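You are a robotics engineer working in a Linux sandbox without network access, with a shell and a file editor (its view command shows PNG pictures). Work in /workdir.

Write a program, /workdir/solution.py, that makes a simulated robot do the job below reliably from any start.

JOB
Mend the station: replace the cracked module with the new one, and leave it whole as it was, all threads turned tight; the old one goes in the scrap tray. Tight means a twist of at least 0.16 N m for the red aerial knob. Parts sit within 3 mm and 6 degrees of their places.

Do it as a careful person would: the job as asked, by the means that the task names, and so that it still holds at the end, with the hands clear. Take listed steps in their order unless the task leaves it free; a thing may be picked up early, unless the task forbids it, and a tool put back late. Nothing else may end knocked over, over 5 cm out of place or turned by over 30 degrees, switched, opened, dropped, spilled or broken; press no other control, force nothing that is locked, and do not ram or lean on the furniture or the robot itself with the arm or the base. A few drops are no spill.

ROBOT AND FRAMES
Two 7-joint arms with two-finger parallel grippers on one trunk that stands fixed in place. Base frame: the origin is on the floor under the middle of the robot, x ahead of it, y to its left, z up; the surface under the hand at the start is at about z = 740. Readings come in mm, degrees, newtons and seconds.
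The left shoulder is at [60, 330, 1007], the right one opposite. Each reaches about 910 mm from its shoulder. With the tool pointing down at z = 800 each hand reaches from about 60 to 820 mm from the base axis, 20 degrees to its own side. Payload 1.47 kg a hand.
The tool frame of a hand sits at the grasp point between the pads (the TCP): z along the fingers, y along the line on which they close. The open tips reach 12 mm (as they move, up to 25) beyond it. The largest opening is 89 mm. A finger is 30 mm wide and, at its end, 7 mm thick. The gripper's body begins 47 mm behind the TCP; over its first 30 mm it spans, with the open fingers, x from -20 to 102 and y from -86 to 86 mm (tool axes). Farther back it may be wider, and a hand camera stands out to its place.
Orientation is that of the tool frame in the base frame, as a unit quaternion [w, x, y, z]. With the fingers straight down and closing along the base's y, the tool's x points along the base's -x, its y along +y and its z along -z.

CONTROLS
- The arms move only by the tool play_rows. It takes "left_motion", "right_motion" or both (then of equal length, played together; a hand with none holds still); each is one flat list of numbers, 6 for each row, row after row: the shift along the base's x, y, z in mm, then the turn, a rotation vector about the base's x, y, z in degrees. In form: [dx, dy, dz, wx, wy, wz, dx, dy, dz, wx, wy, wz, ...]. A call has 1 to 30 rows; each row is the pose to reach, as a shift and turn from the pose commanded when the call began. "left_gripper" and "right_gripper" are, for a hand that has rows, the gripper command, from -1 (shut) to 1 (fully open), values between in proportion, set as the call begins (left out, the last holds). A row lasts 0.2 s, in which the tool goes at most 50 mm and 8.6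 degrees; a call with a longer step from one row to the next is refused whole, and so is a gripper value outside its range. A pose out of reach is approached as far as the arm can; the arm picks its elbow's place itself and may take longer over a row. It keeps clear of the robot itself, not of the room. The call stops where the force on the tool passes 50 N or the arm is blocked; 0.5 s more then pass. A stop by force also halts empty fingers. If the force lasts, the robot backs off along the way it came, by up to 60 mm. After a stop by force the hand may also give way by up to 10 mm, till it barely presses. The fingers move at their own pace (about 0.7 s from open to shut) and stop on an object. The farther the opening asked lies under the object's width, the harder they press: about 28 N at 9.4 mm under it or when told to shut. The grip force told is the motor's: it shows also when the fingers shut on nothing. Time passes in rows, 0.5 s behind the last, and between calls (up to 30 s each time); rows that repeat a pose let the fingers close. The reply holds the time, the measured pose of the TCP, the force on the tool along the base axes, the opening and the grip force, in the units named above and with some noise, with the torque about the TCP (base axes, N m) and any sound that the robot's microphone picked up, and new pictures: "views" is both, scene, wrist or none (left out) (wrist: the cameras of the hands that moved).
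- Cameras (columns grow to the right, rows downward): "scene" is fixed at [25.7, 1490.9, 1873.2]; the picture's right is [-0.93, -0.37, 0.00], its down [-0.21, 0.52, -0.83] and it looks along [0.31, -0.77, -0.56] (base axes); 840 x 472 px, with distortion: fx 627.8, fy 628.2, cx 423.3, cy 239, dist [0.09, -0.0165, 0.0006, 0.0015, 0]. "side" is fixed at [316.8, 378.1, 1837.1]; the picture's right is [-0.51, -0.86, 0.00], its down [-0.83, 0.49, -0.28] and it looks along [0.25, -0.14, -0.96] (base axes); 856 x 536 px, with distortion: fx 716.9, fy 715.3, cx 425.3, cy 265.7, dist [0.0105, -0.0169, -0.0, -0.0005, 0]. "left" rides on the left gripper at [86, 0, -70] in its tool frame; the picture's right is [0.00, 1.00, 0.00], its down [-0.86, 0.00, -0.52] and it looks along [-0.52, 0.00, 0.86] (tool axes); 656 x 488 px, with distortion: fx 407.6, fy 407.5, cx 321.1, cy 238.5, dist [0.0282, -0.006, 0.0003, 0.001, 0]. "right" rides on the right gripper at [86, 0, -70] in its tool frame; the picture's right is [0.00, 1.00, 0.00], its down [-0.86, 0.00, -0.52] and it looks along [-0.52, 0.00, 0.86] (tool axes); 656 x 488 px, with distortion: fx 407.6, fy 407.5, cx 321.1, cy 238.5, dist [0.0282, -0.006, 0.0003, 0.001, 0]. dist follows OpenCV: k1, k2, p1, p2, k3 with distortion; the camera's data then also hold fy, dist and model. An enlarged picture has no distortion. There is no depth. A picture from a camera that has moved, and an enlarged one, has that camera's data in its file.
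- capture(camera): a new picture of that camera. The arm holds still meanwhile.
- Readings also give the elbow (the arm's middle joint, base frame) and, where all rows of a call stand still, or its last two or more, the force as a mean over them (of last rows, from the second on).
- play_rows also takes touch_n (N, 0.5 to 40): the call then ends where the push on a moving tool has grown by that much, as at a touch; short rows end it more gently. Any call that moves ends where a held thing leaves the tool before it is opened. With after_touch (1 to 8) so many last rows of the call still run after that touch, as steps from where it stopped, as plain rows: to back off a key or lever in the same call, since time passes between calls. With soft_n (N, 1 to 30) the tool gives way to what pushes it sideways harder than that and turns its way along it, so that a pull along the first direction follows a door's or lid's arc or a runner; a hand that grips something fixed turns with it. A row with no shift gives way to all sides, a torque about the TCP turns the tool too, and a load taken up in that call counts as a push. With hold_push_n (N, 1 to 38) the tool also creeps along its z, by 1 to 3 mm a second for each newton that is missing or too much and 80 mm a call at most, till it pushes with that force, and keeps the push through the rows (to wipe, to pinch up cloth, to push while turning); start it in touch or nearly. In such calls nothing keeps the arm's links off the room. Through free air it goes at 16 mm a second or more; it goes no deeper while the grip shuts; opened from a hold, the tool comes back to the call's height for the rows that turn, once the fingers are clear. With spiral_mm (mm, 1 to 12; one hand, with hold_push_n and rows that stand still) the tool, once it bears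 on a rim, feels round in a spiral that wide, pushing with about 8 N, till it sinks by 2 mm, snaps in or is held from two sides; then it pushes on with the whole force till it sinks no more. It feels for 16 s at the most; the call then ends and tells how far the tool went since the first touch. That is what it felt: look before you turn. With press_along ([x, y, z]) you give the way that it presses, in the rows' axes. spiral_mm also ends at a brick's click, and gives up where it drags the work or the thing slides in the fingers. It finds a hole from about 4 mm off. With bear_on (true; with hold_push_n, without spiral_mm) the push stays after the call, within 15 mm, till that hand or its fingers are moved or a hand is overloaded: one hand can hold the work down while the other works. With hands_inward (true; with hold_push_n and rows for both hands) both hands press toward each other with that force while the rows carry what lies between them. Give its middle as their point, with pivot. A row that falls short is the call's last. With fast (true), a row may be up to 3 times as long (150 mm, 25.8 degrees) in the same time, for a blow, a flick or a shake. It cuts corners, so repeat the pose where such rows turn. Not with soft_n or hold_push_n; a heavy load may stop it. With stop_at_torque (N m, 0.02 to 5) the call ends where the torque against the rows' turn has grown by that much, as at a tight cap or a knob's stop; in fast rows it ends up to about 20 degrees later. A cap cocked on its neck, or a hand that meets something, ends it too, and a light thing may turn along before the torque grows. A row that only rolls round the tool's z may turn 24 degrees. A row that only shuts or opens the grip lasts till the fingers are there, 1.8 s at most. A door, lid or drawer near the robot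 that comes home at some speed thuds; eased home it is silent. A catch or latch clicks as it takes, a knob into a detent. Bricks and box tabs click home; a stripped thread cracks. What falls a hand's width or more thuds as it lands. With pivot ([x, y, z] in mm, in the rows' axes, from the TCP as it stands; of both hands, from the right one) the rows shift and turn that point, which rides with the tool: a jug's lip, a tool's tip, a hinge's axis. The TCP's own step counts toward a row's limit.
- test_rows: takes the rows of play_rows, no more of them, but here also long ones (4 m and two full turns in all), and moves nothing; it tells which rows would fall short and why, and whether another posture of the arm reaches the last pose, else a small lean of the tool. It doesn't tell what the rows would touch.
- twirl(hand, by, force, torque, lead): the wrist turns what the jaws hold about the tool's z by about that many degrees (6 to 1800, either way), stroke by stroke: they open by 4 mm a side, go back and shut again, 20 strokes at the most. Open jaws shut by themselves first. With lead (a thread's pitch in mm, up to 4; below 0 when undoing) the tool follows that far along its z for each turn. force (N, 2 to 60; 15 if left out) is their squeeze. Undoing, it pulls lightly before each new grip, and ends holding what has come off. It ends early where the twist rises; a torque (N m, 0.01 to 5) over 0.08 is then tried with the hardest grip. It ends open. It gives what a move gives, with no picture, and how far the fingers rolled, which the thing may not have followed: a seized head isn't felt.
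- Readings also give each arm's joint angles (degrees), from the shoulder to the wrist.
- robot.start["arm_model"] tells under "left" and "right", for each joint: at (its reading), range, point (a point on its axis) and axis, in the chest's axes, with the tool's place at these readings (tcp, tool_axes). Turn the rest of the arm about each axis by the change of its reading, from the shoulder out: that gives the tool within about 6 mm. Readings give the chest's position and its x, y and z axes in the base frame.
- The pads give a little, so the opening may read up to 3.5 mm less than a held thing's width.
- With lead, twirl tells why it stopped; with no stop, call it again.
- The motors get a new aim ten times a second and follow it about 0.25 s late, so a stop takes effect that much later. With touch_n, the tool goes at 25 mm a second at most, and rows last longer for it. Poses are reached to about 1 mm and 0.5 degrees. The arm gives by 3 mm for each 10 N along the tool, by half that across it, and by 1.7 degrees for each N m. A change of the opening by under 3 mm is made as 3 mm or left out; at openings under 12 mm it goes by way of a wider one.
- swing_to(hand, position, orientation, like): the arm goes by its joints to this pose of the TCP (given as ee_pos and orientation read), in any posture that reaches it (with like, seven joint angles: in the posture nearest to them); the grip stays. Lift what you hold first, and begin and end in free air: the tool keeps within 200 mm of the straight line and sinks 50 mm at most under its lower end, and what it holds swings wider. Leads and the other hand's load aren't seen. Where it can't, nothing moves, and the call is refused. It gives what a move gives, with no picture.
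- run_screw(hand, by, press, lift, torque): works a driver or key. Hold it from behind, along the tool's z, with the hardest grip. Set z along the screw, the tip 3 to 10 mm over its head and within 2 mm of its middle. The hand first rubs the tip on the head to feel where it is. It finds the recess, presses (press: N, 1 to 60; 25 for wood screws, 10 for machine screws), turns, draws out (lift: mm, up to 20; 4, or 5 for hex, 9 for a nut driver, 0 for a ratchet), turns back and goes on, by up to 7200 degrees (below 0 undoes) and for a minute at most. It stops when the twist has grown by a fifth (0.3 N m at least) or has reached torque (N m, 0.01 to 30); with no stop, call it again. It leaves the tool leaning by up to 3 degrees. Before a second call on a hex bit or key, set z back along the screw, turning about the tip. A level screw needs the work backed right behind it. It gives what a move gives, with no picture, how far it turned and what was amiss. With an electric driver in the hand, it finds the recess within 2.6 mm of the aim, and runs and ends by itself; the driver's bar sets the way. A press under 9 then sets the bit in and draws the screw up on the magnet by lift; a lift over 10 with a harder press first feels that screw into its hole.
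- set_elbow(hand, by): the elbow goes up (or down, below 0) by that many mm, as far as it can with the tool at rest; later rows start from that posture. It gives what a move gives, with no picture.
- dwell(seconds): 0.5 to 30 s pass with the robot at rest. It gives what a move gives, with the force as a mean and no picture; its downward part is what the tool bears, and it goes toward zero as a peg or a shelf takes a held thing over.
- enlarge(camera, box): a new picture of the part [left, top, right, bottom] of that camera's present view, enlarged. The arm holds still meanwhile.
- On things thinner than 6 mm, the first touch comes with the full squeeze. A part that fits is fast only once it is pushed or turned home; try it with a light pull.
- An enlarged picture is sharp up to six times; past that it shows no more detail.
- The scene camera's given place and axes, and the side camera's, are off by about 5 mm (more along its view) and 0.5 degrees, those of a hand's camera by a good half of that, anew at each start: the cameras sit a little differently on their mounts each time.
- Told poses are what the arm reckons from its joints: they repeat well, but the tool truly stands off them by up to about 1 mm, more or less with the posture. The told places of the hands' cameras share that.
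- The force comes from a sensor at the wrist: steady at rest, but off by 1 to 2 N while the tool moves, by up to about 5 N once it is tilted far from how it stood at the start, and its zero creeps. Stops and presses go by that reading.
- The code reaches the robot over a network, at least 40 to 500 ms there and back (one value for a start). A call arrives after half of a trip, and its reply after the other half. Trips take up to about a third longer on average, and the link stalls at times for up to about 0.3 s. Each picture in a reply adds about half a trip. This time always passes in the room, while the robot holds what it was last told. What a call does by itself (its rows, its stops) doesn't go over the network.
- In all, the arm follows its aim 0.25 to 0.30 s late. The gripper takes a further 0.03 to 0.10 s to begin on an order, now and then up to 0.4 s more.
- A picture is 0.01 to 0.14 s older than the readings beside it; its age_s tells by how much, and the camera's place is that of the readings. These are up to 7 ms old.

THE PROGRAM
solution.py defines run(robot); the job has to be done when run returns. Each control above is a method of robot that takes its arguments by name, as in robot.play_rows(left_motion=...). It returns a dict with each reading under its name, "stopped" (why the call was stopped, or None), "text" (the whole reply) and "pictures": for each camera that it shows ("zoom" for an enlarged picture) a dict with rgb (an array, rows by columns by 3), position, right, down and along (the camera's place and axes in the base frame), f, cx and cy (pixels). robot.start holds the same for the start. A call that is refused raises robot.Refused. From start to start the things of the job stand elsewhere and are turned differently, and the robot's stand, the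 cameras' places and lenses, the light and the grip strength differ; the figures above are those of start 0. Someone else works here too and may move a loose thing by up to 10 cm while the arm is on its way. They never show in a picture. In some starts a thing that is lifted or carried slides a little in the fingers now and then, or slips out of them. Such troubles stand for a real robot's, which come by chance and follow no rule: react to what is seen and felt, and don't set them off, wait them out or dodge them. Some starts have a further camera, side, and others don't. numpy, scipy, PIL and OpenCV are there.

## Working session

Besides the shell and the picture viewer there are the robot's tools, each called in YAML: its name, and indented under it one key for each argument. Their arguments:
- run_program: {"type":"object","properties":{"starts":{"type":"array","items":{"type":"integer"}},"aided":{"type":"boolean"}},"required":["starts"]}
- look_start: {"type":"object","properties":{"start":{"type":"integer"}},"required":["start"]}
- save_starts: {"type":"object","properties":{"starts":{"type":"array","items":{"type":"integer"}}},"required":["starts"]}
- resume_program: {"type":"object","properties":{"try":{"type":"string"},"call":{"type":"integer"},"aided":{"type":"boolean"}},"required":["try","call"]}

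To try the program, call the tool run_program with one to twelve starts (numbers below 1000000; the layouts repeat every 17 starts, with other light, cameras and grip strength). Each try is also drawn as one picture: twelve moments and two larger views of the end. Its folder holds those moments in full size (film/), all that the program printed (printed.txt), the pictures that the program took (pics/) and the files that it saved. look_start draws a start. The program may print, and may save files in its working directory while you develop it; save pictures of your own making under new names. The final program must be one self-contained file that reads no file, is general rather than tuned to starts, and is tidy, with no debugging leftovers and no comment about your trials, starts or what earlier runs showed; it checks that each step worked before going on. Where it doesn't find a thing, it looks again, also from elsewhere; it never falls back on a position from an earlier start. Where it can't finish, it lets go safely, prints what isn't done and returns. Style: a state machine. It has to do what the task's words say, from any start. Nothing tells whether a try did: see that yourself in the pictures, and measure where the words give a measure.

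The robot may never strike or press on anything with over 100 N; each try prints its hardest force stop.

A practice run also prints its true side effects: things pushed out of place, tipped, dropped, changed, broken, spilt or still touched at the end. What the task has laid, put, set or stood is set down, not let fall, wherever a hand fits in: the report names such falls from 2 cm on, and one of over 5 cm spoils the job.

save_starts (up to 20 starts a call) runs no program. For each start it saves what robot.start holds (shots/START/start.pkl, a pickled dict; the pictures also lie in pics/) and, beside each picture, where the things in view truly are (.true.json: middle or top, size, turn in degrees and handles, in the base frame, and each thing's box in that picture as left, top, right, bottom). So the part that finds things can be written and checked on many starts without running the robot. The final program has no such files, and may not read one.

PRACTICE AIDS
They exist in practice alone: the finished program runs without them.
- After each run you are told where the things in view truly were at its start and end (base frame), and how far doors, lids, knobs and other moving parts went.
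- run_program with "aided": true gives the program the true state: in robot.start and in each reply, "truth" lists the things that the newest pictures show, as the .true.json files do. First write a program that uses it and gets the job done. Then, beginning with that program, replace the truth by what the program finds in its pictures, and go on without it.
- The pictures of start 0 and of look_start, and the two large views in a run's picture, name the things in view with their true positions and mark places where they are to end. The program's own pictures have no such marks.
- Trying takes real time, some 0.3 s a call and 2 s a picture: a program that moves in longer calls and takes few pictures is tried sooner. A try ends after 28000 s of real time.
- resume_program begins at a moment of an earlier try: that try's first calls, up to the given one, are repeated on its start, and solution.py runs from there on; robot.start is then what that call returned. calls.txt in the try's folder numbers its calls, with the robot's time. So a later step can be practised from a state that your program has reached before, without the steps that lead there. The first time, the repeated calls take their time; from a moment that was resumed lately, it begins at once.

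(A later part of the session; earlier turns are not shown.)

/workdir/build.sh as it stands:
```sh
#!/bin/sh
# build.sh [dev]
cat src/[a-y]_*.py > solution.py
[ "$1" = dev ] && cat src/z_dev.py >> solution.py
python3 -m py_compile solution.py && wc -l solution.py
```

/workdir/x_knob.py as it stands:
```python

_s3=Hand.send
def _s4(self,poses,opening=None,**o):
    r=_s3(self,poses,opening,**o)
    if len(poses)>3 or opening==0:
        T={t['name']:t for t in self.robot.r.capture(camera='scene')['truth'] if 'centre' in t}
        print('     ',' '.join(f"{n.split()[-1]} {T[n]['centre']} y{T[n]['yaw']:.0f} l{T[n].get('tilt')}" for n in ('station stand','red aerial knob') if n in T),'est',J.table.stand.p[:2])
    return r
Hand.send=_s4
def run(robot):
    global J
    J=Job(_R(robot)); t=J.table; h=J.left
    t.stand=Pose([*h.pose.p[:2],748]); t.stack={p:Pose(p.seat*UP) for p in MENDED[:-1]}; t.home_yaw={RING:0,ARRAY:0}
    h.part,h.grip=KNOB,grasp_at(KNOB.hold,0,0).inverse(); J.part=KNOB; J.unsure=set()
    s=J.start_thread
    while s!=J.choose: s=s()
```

resume_program:
  try: "031_start111"
  call: 288
  aided: true

```text
start 111: the program ran to its end; ended at 727 s after 1 calls; force stops 0; side effects: st knob is still touched; picture: runs/038_start111/film.png
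truly, at the start (base frame, mm): station stand middle [709.0, 210.0, 840.0], turned -60.0 degrees; engine module middle [709.0, 210.0, 795.0], turned -60.0 degrees; new module middle [491.0, 62.0, 760.0], turned 45.0 degrees; habitat ring middle [709.0, 210.0, 860.0], turned -60.0 degrees; crew module middle [709.0, 210.0, 889.0], turned -60.0 degrees; solar array middle [709.0, 210.0, 912.0], turned -60.0 degrees; red aerial knob middle [709.0, 210.0, 938.0], turned -60.0 degrees; cracked module middle [709.0, 210.0, 826.0], turned -60.0 degrees; scrap tray top [634.0, -82.0, 752.0], turned -94.0 degrees; scrap tray middle [634.0, -82.0, 761.0], turned -94.0 degrees
truly, at the end (base frame, mm): station stand middle [710.0, 210.0, 842.0], turned -68.0 degrees; engine module middle [712.0, 210.0, 796.0], turned -68.0 degrees; new module middle [711.0, 210.0, 827.0], turned 37.0 degrees; habitat ring middle [710.0, 209.0, 861.0], turned -68.0 degrees; crew module middle [709.0, 209.0, 890.0], turned -68.0 degrees; solar array middle [708.0, 209.0, 913.0], turned -68.0 degrees; red aerial knob middle [707.0, 208.0, 944.0], turned -44.0 degrees; cracked module middle [638.0, -79.0, 772.0], turned -65.0 degrees; scrap tray top [634.0, -82.0, 752.0], turned -94.0 degrees; station board middle [687.0, 205.0, 744.0], turned -94.0 degrees; station leaflet middle [987.0, 203.0, 873.0], turned -89.0 degrees; scrap tray middle [634.0, -82.0, 761.0], turned -94.0 degrees
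[708.5 208.3 953.3] [ 0.    0.01 -1.  ] -155.0 26.8 [3.1 5.4 7.8] stand [710.0, 210.0, 842.0] y-68 l2 knob [706.0, 208.0, 944.0] y-44 l2
```

```bash
cd /workdir && sed -e 's/^    t.stand=Pose(\[\*h.pose.p\[:2\],748\])/    t.stand=Pose([707.5,207.5,748])/' -e 's/^    h.part,h.grip=.*/    t.stack[KNOB]=Pose((THREAD_END-1.27)*UP); h.let_go(); J.part=KNOB; J.unsure=set()/' -e 's/s=J.start_thread/s=J.turn_home/' x_knob.py > x_knob2.py; ./build.sh dev; cat x_knob2.py >> solution.py
```

```text
1804 solution.py
```

resume_program:
  try: "031_start111"
  call: 277
  aided: true

```text
start 111: the program ran to its end; ended at 842 s after 68 calls; force stops 0; side effects: none; picture: runs/039_start111/film.png
truly, at the start (base frame, mm): station stand middle [709.0, 210.0, 840.0], turned -60.0 degrees; engine module middle [709.0, 210.0, 795.0], turned -60.0 degrees; new module middle [491.0, 62.0, 760.0], turned 45.0 degrees; habitat ring middle [709.0, 210.0, 860.0], turned -60.0 degrees; crew module middle [709.0, 210.0, 889.0], turned -60.0 degrees; solar array middle [709.0, 210.0, 912.0], turned -60.0 degrees; red aerial knob middle [709.0, 210.0, 938.0], turned -60.0 degrees; cracked module middle [709.0, 210.0, 826.0], turned -60.0 degrees; scrap tray top [634.0, -82.0, 752.0], turned -94.0 degrees; scrap tray middle [634.0, -82.0, 761.0], turned -94.0 degrees
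truly, at the end (base frame, mm): station stand middle [711.0, 213.0, 840.0], turned -65.0 degrees; engine module middle [711.0, 213.0, 795.0], turned -65.0 degrees; new module middle [711.0, 213.0, 826.0], turned 40.0 degrees; habitat ring middle [711.0, 212.0, 859.0], turned -65.0 degrees; crew module middle [711.0, 212.0, 889.0], turned -65.0 degrees; solar array middle [711.0, 212.0, 912.0], turned -65.0 degrees; red aerial knob middle [711.0, 213.0, 938.0], turned 83.0 degrees; cracked module middle [638.0, -79.0, 772.0], turned -65.0 degrees; scrap tray top [634.0, -82.0, 752.0], turned -94.0 degrees; station board middle [687.0, 205.0, 744.0], turned -94.0 degrees; station leaflet middle [987.0, 203.0, 873.0], turned -89.0 degrees; scrap tray middle [634.0, -82.0, 761.0], turned -94.0 degrees
The knob is turned to 0.27 N m
```

```bash
cd /workdir && sed 's/  */ /g; s/\.0,/,/g; s/\.0\]/]/g; s/, /,/g; s/stop_0.08 //' runs/039_start111/log.txt | awk '/^ #/{printf "\n%s", substr($0,1,125)} /^ stand/{printf " |%s",$0} /^==/{printf "\n%s",$0}' | sed 's/stand //; s/knob //' | cut -c1-190
```

```text
 #1 l2 @709.8 212.8 955.4 e 0.0 -0.1 0.5 h5 J[-11,46,40,59,-28,81,-152] s36 w42.4 P -1.9 -2.7 2.2 T-0.01 
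== turn_home aerial t=687 call 1
 #2 l17 @707.5 205.0 959.5 e 0.0 -2.5 2.1 h-53 J[15,41,-8,59,6,79,135] s32 w40.0 P 0.9 -1.8 2.5 T-0.04  | [710,213,841] y-64 l0 [709,213,946] y-34 l0 est [707.5 207.5]
 #3 l2 @708.2 206.2 961.6 e 0.7 -1.3 4.2 h-52 J[15,41,-9,58,5,80,135] s31 w27.6 P 0.3 1.3 1.7 T-0.02  | [708,212,842] y-64 l2 [705,211,947] y-34 l2 est [707.5 207.5]
 #4 l17 @707.2 208.1 959.6 e -0.2 0.7 5.9 h-124 J[9,41,1,59,-1,79,67] s32 w27.2 P -3.0 0.4 0.0 T0.03 stopped in row 8 (left h | [710,213,840] y-64 l0 [710,213,945] y-107 l0 est [707.43 207.4
== tighten aerial t=697 call 4
 #5 l4 @706.9 207.8 957.3 e 0.3 -0.2 0.2 h-124 J[9,41,2,59,-1,79,67] s33 w39.3 P -3.1 -0.8 -0.3 T-0.01  | [710,213,840] y-64 l0 [710,213,945] y-107 l0 est [706.63 207.99]
 #6 l2 @706.7 208.1 957.3 e 0.1 0.1 0.2 h-124 J[9,41,2,59,-1,79,67] s33 w27.2 P -0.9 0.7 0.3 T0.03  | [710,213,840] y-64 l0 [710,213,945] y-107 l0 est [706.63 207.99]
 #7 l30 stop_0.27 @707.0 210.0 958.5 e 0.5 1.9 5.7 h158 J[2,41,14,60,-9,78,-6] s36 w27.2 P -1.7 4.2 6.8 T0.04  | [712,211,842] y-64 l2 [713,208,946] y174 l2 est [706.48 208.09]
 #8 l4 @706.8 208.3 950.7 e -0.6 -2.1 -6.1 h165 J[2,41,13,60,-8,78,0] s35 w39.3 P -0.2 -0.3 -0.3 T0.0  | [710,213,840] y-64 l0 [710,213,945] y171 l0 est [707.4 210.37]
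 #9 l2 @708.3 212.6 952.3 e 1.5 4.3 1.6 h165 J[2,41,13,60,-8,78,0] s35 w27.6 P 1.3 4.5 1.6 T0.0  | [710,213,841] y-64 l0 [710,212,945] y172 l0 est [707.4 210.37]
 #10 l30 stop_0.27 @709.3 213.5 952.5 e 1.1 0.1 0.1 h61 J[-6,43,29,60,-20,79,-100] s36 w27.6 P 2.8 1.6 -2.4 T0.02  | [709,212,841] y-65 l1 [708,211,945] y68 l1 est [708.2 213.35]
 #11 l8 @708.9 212.8 956.6 e -0.3 0.0 0.2 h161 J[3,42,11,59,-8,79,-5] s32 w39.6 P 0.1 0.5 0.3 T-0.01  | [711,213,840] y-65 l0 [711,213,944] y67 l0 est [709.19 212.8 ]
 #12 l2 @709.0 213.1 956.6 e -0.2 0.3 0.2 h161 J[3,42,11,59,-8,79,-5] s32 w27.9 P 0.2 0.5 0.3 T0.0  | [711,213,840] y-65 l0 [711,213,944] y67 l0 est [709.19 212.8 ]
 #13 l30 stop_0.21 @711.3 213.3 956.1 e 2.0 0.2 4.3 h31 J[-8,45,34,59,-24,81,-128] s34 w27.9 P 4.3 0.7 4.1 T0.02  | [710,213,841] y-65 l0 [710,212,944] y-63 l0 est [709.29 213.08]
 #14 l9 @709.8 212.0 956.7 e -0.0 -0.2 0.9 h159 J[3,41,12,59,-8,79,-7] s33 w40.0 P -0.1 -0.2 0.1 T-0.02  | [711,213,840] y-65 l0 [711,213,944] y-63 l0 est [709.85 212.15]
 #15 l2 @710.0 212.7 956.4 e 0.2 0.5 0.6 h159 J[3,42,12,59,-8,79,-7] s32 w27.2 P 1.1 1.7 0.0 T0.0  | [711,213,840] y-65 l0 [710,213,944] y-63 l0 est [709.85 212.15]
 #16 l30 stop_0.19 @710.7 212.6 955.7 e 0.5 -0.4 4.5 h3 J[-9,46,36,58,-25,81,-155] s34 w27.2 P 1.9 1.3 3.8 T-0.01  | [711,213,840] y-65 l0 [710,213,943] y140 l0 est [710.16 212.96]
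== turn_home aerial t=752 call 16
 #17 l17 @710.6 213.3 955.3 e 0.4 0.5 0.1 h-51 J[18,42,-15,59,10,79,134] s33 w39.6 P -0.1 -0.1 -0.2 T0.0  | [711,213,840] y-65 l0 [711,213,943] y140 l0 est [710.17 212.76]
 #18 l2 @710.3 212.9 955.6 e 0.1 0.1 0.4 h-52 J[18,42,-15,59,10,79,133] s33 w27.2 P -0.8 -0.3 0.0 T-0.03  | [711,213,840] y-65 l0 [711,213,943] y140 l0 est [710.17 212.76]
 #19 l17 @710.1 212.8 954.4 e -0.1 0.0 3.0 h4 J[-9,45,36,59,-25,81,-154] s34 w27.2 P -1.2 0.3 4.0 T0.02  | [711,213,840] y-65 l0 [711,213,942] y-163 l0 est [710.22 212.8 ]
 #20 l17 @710.4 213.1 954.6 e 0.2 0.2 0.7 h-52 J[18,42,-15,59,10,79,133] s34 w39.6 P 0.1 0.2 -0.2 T-0.01  | [711,213,840] y-65 l0 [711,213,942] y-163 l0 est [710.22 212.86]
 #21 l2 @710.4 212.8 954.8 e 0.2 -0.1 0.9 h-52 J[18,42,-15,59,10,79,133] s33 w27.6 P 1.1 0.0 0.1 T-0.02  | [711,213,840] y-65 l0 [711,213,942] y-163 l0 est [710.22 212.86]
 #22 l17 @710.4 212.6 953.9 e -0.0 -0.4 3.8 h3 J[-9,46,35,59,-25,81,-155] s34 w27.6 P -0.1 0.8 4.5 T0.02  | [711,213,840] y-65 l0 [711,213,941] y-107 l0 est [710.4 213.01]
 #23 l17 @710.2 212.4 953.2 e -0.2 -0.3 0.6 h-51 J[19,42,-15,59,11,79,133] s33 w39.6 P -0.1 -0.1 0.3 T-0.01  | [711,213,840] y-65 l0 [711,213,941] y-107 l0 est [710.42 212.72]
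 #24 l2 @710.4 212.7 953.3 e -0.0 -0.0 0.7 h-51 J[18,42,-15,59,11,79,133] s33 w27.9 P 0.6 0.4 0.1 T-0.01  | [711,213,840] y-65 l0 [711,213,941] y-107 l0 est [710.42 212.72]
 #25 l17 @710.5 212.6 952.2 e 0.0 -0.2 3.3 h4 J[-9,45,35,59,-25,81,-154] s34 w27.9 P -0.1 0.9 4.2 T0.01  | [711,213,840] y-65 l0 [711,213,940] y-52 l0 est [710.48 212.77]
 #26 l17 @710.8 213.2 951.8 e 0.3 0.5 0.4 h-51 J[19,42,-16,59,11,79,133] s34 w40.0 P -0.1 0.4 0.1 T0.01  | [711,213,840] y-65 l0 [711,213,940] y-52 l0 est [710.48 212.73]
 #27 l2 @710.7 212.7 951.8 e 0.2 -0.0 0.4 h-51 J[19,42,-15,59,10,79,133] s33 w27.9 P -1.2 -0.9 0.1 T0.0  | [711,213,840] y-65 l0 [711,213,940] y-52 l0 est [710.48 212.73]
 #28 l29 @710.5 212.4 950.6 e 0.1 -0.3 3.0 h4 J[-9,46,36,59,-25,81,-154] s34 w27.9 P -0.7 0.1 4.3 T0.02  | [711,213,840] y-65 l0 [711,213,939] y3 l0 est [710.42 212.69]
 #29 l17 @710.4 212.1 950.2 e -0.0 -0.3 0.1 h-52 J[19,42,-15,59,10,78,133] s34 w40.0 P -0.1 -0.4 -0.1 T0.0  | [711,213,840] y-65 l0 [711,213,939] y3 l0 est [710.44 212.42]
 #30 l2 @710.7 212.3 950.2 e 0.3 -0.1 0.1 h-52 J[18,42,-15,59,10,78,133] s34 w27.9 P 1.4 0.3 -0.1 T0.0  | [711,213,840] y-65 l0 [711,213,939] y3 l0 est [710.44 212.42]
 #31 l29 @710.7 212.7 949.4 e 0.0 0.1 2.9 h49 J[-5,44,28,59,-20,80,-111] s34 w27.6 P 1.0 1.2 0.5 T-0.04 stopped in row 27 (le | [711,213,840] y-65 l0 [711,213,938] y104 l0 est [710.69 212.62
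== tighten aerial t=827 call 31
 #32 l8 @710.5 213.2 948.9 e -0.2 0.5 -0.1 h160 J[4,41,9,60,-6,78,-6] s35 w40.0 P 0.0 0.1 0.1 T-0.01  | [711,213,840] y-65 l0 [711,213,938] y104 l0 est [710.65 212.65]
 #33 l2 @710.3 212.6 949.0 e -0.4 -0.1 -0.0 h160 J[4,41,9,60,-6,78,-6] s35 w27.9 P -0.2 -0.7 0.0 T0.0  | [711,213,840] y-65 l0 [711,213,938] y104 l0 est [710.65 212.65]
 #34 l30 stop_0.27 @710.7 212.1 948.6 e 0.1 -0.3 3.6 h128 J[1,42,14,60,-10,78,-36] s36 w27.2 P 0.5 -0.3 0.4 T-0.11 stopped in | [711,213,840] y-65 l0 [711,213,938] y83 l0 est [710.56 212.39]
 #35 l2 @710.7 212.1 948.6 e 0.0 0.0 0.0 h129 J[1,42,14,60,-10,78,-36] s36 w43.2 P 0.1 0.0 0.2 T-0.01 
```

```bash
cd /workdir; ls; wc -l src/*; cat build.sh
```

```text
__pycache__
build.sh
dev_fk.py
dev_floor.py
dev_geom.py
dev_truth.py
geom.pkl
geom0.py
geom1.py
geom2.py
good_031.py
mont.py
pics
qstat.py
runs
shots
solution.py
src
standmove.py
start0
summ.py
trec.py
v
x_common.py
x_knob.py
x_knob2.py
xlib.py
  101 src/a_head.py
  102 src/b_shapes.py
   69 src/c_parts.py
  123 src/d_vision.py
  220 src/e_fitting.py
  255 src/f_hand.py
  159 src/g_plan.py
  697 src/h_job.py
   78 src/z_dev.py
 1804 total
#!/bin/sh
# build.sh [dev]
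cat src/[a-y]_*.py > solution.py
[ "$1" = dev ] && cat src/z_dev.py >> solution.py
python3 -m py_compile solution.py && wc -l solution.py
```

```bash
cd /workdir; cat src/a_head.py src/f_hand.py
```

```text
"""Mend the model space station: swap the cracked module for the new one.

The parts are threaded on the rod of a stand and clamped by the red aerial knob.  The left hand
unscrews the knob, lifts the parts off and parks them, scraps the cracked module, threads the new
one and the parked parts back on, and screws the knob tight.  The right hand helps where the left
one cannot reach.  Things are found by fitting their outlines to the pictures of the hand cameras.
All lengths are in mm, angles in degrees, forces in N.
"""
from collections import namedtuple
from dataclasses import dataclass, replace

import cv2
import numpy as np
from scipy.optimize import least_squares
from scipy.spatial.transform import Rotation

UP = np.array([0.0, 0.0, 1.0])
TABLE_Z, BOARD_Z = 740.0, 748.0


# ----------------------------------------------------------------------------- geometry

def turn(vector):
    """The rotation matrix of a rotation vector."""
    return Rotation.from_rotvec(np.asarray(vector, float), degrees=True).as_matrix()


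def turn_vector(matrix):
    return Rotation.from_matrix(matrix).as_rotvec(degrees=True)


def about_z(angle):
    return turn(angle * UP)


def unit(v):
    return v / np.maximum(np.linalg.norm(v, axis=-1, keepdims=True), 1e-9)


def wrap(angle, period=360.0):
    return (angle + period / 2) % period - period / 2


def bearing(v):
    return float(np.degrees(np.arctan2(v[1], v[0])))


def apart(a, b):
    """The distance of two points as seen from above."""
    return float(np.hypot(a[0] - b[0], a[1] - b[1]))


def leaning_to(axis):
    """The shortest rotation that takes the vertical to this axis."""
    side = np.cross(UP, axis)
    return turn(unit(side) * np.degrees(np.arctan2(np.linalg.norm(side), axis[2])))


class Pose:
    """A frame: its origin p, and its axes as the columns of R."""

    def __init__(self, p, R=None):
        self.p = np.array(p, float)
        self.R = np.eye(3) if R is None else np.array(R, float)

    def __matmul__(self, other):
        return Pose(self.outer(other.p), self.R @ other.R)

    def inverse(self):
        return Pose(-self.R.T @ self.p, self.R.T)

    def outer(self, points):
        return np.asarray(points) @ self.R.T + self.p

    def inner(self, points):
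        return (np.asarray(points) - self.p) @ self.R

    def shifted(self, shift):
        return Pose(self.p + shift, self.R)

    def raised(self, height):
        return self.shifted(height * UP)

    def at_height(self, z):
        return self.raised(z - self.p[2])

    def turned(self, angle):
        return Pose(self.p, about_z(angle) @ self.R)

    @property
    def yaw(self):
        return bearing(self.R[:, 0])

    @property
    def lean(self):
        return float(np.degrees(np.arccos(np.clip(self.R[2, 2], -1, 1))))


ORIGIN = Pose([0, 0, 0])


# ----------------------------------------------------------------------------- the hands

DOWN = np.diag([-1.0, 1.0, -1.0])
PAD = np.array([0.0, 0.0, 12.0])        # the middle of the pads, in the tool frame
WIDE = 89.0
TIPPED_HOLD, TIPPED_PITCH = 20.0, -60   # how a part that has lain on its side is held when it stands again
ARM_SPAN, WRIST_BACK, WRIST_ASIDE = 649.0, 247.0, 76.0
ROLL_LIMIT = 150.0                      # the last joint is kept within this angle
GIVE = 0.15                             # how far the tool yields sideways, for each newton
CRUISE_Z = 1055.0                       # a hand and its load swing clear of the station at this height

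# Postures of the left arm, which the right one mirrors: the tool point from the shoulder, and the joints.
# Between them the elbow moves straight back, so it stays clear of a wall beside the robot.
READY = (390, -100, 93), (-14, -14, 0, 110, 0, 84, 135)
FOLDED = (200, -10, 243), (-3, -39, 0, 101, 0, 118, 135)


class Setback(Exception):
    """A step has not come out as it should."""


def hand_axes(heading, pitch=0):
    """The fingers point down, or by pitch ahead; the camera rides on the rear side."""
    return about_z(heading) @ turn([0, -pitch, 0]) @ DOWN


def heading_of(tool):
    return bearing(tool.R[:, 1]) - 90


def grasp_at(height, heading, pitch):
    """The pose of the tool in the frame of a part that the pads hold at this height."""
    axes = hand_axes(heading, pitch)
    return Pose(height * UP - axes @ PAD, axes)


def grasps_of(part, pitch):
    return [grasp_at(part.hold - pitch / 15, heading, pitch) for heading in part.jaws]


def tipping_grasps(part, pose, ground):
    """Grasps of a part that lies on its side, from which tipping the hand back stands it up."""
    grasps, hold = [], min(part.hold, TIPPED_HOLD)
    for end in (1,) if part is KNOB else (1, -1):
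        pad = pose.outer((hold if end > 0 else part.height - hold) * UP)
        pad[2] = max(pad[2], ground + TIPPED_HOLD + 1.5)
        axes = hand_axes(bearing(-end * pose.R[:, 2]), 90 + TIPPED_PITCH)
        grasps.append(pose.inverse() @ Pose(pad - axes @ PAD, axes))
    return grasps


def hull(opening):
    """Points on the outside of the fingers, and of the gripper's body and camera, in the tool frame."""
    body = box_corners(np.linspace(-20, 102, 7), np.linspace(-86, 86, 9), (-47, -77))
    camera = box_corners((-45, 0, 60, 115), (-45, 0, 45), (-100, -150))
    wrist = box_corners((-70, 0, 70), (-70, 0, 70), (-200, -250, -300))
    return np.vstack(finger_boxes(opening)), np.vstack([body, camera, wrist])


class Hand:
    def __init__(self, robot, side):
        self.robot, self.side, self.sign = robot, side, 1 if side == "left" else -1
        self.shoulder = np.array([60.0, 330.0 * self.sign, 1007.0])
        self.mount = ORIGIN                 # the camera's true pose in its told frame
        self.part = self.grip = None        # what it holds, and that part's pose in the tool frame
        self.note(robot.start)
        self.aim = self.pose                # the pose last commanded
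        self.unloaded = self.force

    def note(self, reply):
        w, x, y, z = reply[f"{self.side}_orientation"]
        self.pose = Pose(reply[f"{self.side}_ee_pos"], Rotation.from_quat([x, y, z, w]).as_matrix())
        self.opening = reply[f"{self.side}_width"]
        self.force = np.array(reply[f"{self.side}_wrist_force"])
        self.twist = reply[f"{self.side}_ft_torque"][2]
        self.roll = reply[f"{self.side}_joint angles"][6]

    @property
    def load(self):
        """The pose of the part in the fingers."""
        return self.pose @ self.grip

    @property
    def holding(self):
        return self.part is not None and self.opening > self.part.width - 8

    @property
    def push(self):
        """The force that has come on the tool since it was last known to be free."""
        return self.force - self.unloaded

    # What the arm can do

    def to_wrist(self, tool):
        line = tool.p - WRIST_BACK * tool.R[:, 2] - self.shoulder
        return line - WRIST_ASIDE * unit(line - (line @ tool.R[:, 2]) * tool.R[:, 2])

    def slack(self, tool):
        """How much farther the arm could stretch."""
        return ARM_SPAN - np.linalg.norm(self.to_wrist(tool))

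    def berth(self, tool):
        """How much nearer the hand could come to the other one, which is folded away."""
        other = (self.shoulder + FOLDED[0]) * [1, -1, 1]
        return min(apart(point, other) for point in (tool.p, tool.p - WRIST_BACK * tool.R[:, 2])) - 265

    def winding(self, tool):
        """About the angle that the last joint takes for this pose."""
        return self.sign * bearing(tool.R.T @ (self.to_wrist(tool) * [1, 1, 0]))

    def within_reach(self, tool):
        while self.slack(tool) < 10 and apart(tool.p, self.shoulder) > 200:
            tool = tool.shifted(2 * unit((self.shoulder - tool.p) * [1, 1, 0]))
        return tool

    def over(self, point, winding=None):
        """The pose at this point, fingers down, that brings the last joint to about this angle."""
        winding = np.copysign(135, self.roll) if winding is None else winding
        return Pose(point, hand_axes(bearing(point - self.shoulder) + 180 + self.sign * winding))

    # Moving

    def send(self, poses, opening=None, **options):
        """Play one call of rows; True if the touch or twist asked for has stopped it."""
        rows = [[*(pose.p - self.aim.p), *turn_vector(pose.R @ self.aim.R.T)] for pose in poses]
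        if opening is not None:
            options[f"{self.side}_gripper"] = float(np.clip(2 * opening / WIDE - 1, -1, 1))
        return self.arrive(self.robot.play_rows(**{f"{self.side}_motion": np.ravel(rows).tolist()}, **options),
                           poses[-1])

    def arrive(self, reply, goal):
        self.note(reply)
        self.aim = self.pose if reply["stopped"] or self.miss(goal) > 6 else goal
        if self.part and not self.holding:
            raise Setback(f"the {self.part.name} has slipped out of the fingers")
        if reply["stopped"] and "asked" not in reply["stopped"]:
            raise Setback(f"the {self.side} arm was {reply['stopped']}")
        return bool(reply["stopped"])

    def miss(self, goal):
        return np.linalg.norm(self.pose.p - goal.p) + np.linalg.norm(turn_vector(self.pose.R @ goal.R.T))

    def follow(self, poses, **options):
        for first in range(0, len(poses), 30):
            batch = poses[first:first + 30]
            if self.send(batch, **options):
                return True
            if self.miss(batch[-1]) > 6 and self.send(self.line(self.aim, batch[-1], 20), **options):
                return True
            if self.miss(batch[-1]) > 6:
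                raise Setback(f"the {self.side} arm falls short of its aim")
        return False

    @staticmethod
    def line(start, goal, step=40.0, swing=0.0):
        """Poses from start to goal; the heading turns the way round that comes nearest to swing."""
        swing += wrap(heading_of(goal) - heading_of(start) - swing)
        lean = turn_vector(about_z(-swing) @ goal.R @ start.R.T)
        count = 1 + int(max(np.linalg.norm(goal.p - start.p) / step, (abs(swing) + np.linalg.norm(lean)) / 7.5))
        return [Pose(start.p + t * (goal.p - start.p), about_z(t * swing) @ turn(t * lean) @ start.R)
                for t in np.arange(1, count + 1) / count]

    def move(self, goal, step=25.0, **options):
        self.follow(self.line(self.aim, goal, step), **options)

    def swing(self, goal, joints):
        """Go by the joints, to the posture nearest to the given one."""
        quaternion = np.roll(Rotation.from_matrix(goal.R).as_quat(), 1)
        self.arrive(self.robot.swing_to(hand=self.side, position=goal.p.tolist(), orientation=quaternion.tolist(),
                                        like=[float(angle) for angle in joints]), goal)

    def cross(self, goal, splits=3):
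        """Swing through free air to a posture with the elbow up; a way that is refused is halved."""
        try:
            self.swing(goal, [-self.sign * bearing(self.to_wrist(goal)), 20, 0, 90, 0, 70, self.winding(goal)])
        except self.robot.Refused:
            way = self.line(self.aim, goal, swing=self.sign * (self.winding(goal) - self.roll))
            if splits and len(way) > 2:
                self.cross(self.within_reach(way[len(way) // 2 - 1]), splits - 1)
                self.cross(goal, splits - 1)
            else:
                self.follow(way)

    def rise(self, opening=None):
        if self.aim.p[2] < CRUISE_Z - 1 or opening:
            self.move(self.within_reach(self.aim.at_height(max(self.aim.p[2], CRUISE_Z))), step=40, opening=opening)

    def travel(self, goal, opening=None):
        """Go up, across and down to the goal, or as near to it as the arm reaches."""
        self.rise(opening)
        self.cross(self.within_reach(goal.at_height(max(goal.p[2], CRUISE_Z))))
        self.move(self.within_reach(goal), step=40)
        self.unloaded = self.force

    def assume(self, posture):
        point, joints = (np.array(values, float) for values in posture)
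        point[1] *= self.sign
        joints[::2] *= self.sign
        goal = self.over(self.shoulder + point, joints[6])
        if posture is READY:
            self.cross(goal)
        else:
            self.swing(goal, joints)

    def withdraw(self):
        self.rise()
        self.assume(READY)
        self.assume(FOLDED)

    def feel(self, goal, force=4.0, step=4.0):
        """Go straight to the goal; True if something is touched on the way."""
        return self.follow(self.line(self.aim, goal, step), touch_n=force)

    def slide(self, height):
        """Go straight up or down to this height, yielding to what rubs; False if the way is blocked."""
        stalls = 0
        while stalls < 2:
            before = self.pose.p[2]
            if not self.feel(self.aim.at_height(height)):
                return True
            stalls += abs(self.pose.p[2] - before) < 2
        return False

    def spin(self, start, angle, rise=0.0, step=23.0, **options):
        """From a pose close by, turn about the upright axis of the load and rise; True if a twist has stopped it."""
        axis = Pose(self.load.p if self.part else start.p)
        poses = [axis.turned(angle * t).raised(rise * t) @ axis.inverse() @ start
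                 for t in np.linspace(0, 1, min(28, 2 + int(abs(angle) / step)))]
        return self.send([self.aim, start, *poses], **options)

    # Gripping and looking

    def set_opening(self, opening):
        self.send([self.aim] * 2, opening=opening)

    def squeeze(self, part):
        self.set_opening(0)
        if abs(self.opening - part.width + 1) > 4:
            raise Setback(f"the fingers have not closed on the {part.name}")

    def let_go(self):
        self.part = self.grip = None
        self.set_opening(min(self.opening + 16, WIDE))

    def view_in(self, reply):
        return View(reply["pictures"][self.side], self.pose, self.opening, self.mount)

    def look(self):
        return self.view_in(self.robot.capture(camera=self.side))

    def look_at(self, point, distance, winding=None):
        self.travel(self.over(point + distance * UP, winding), opening=WIDE)
        return self.look()
```

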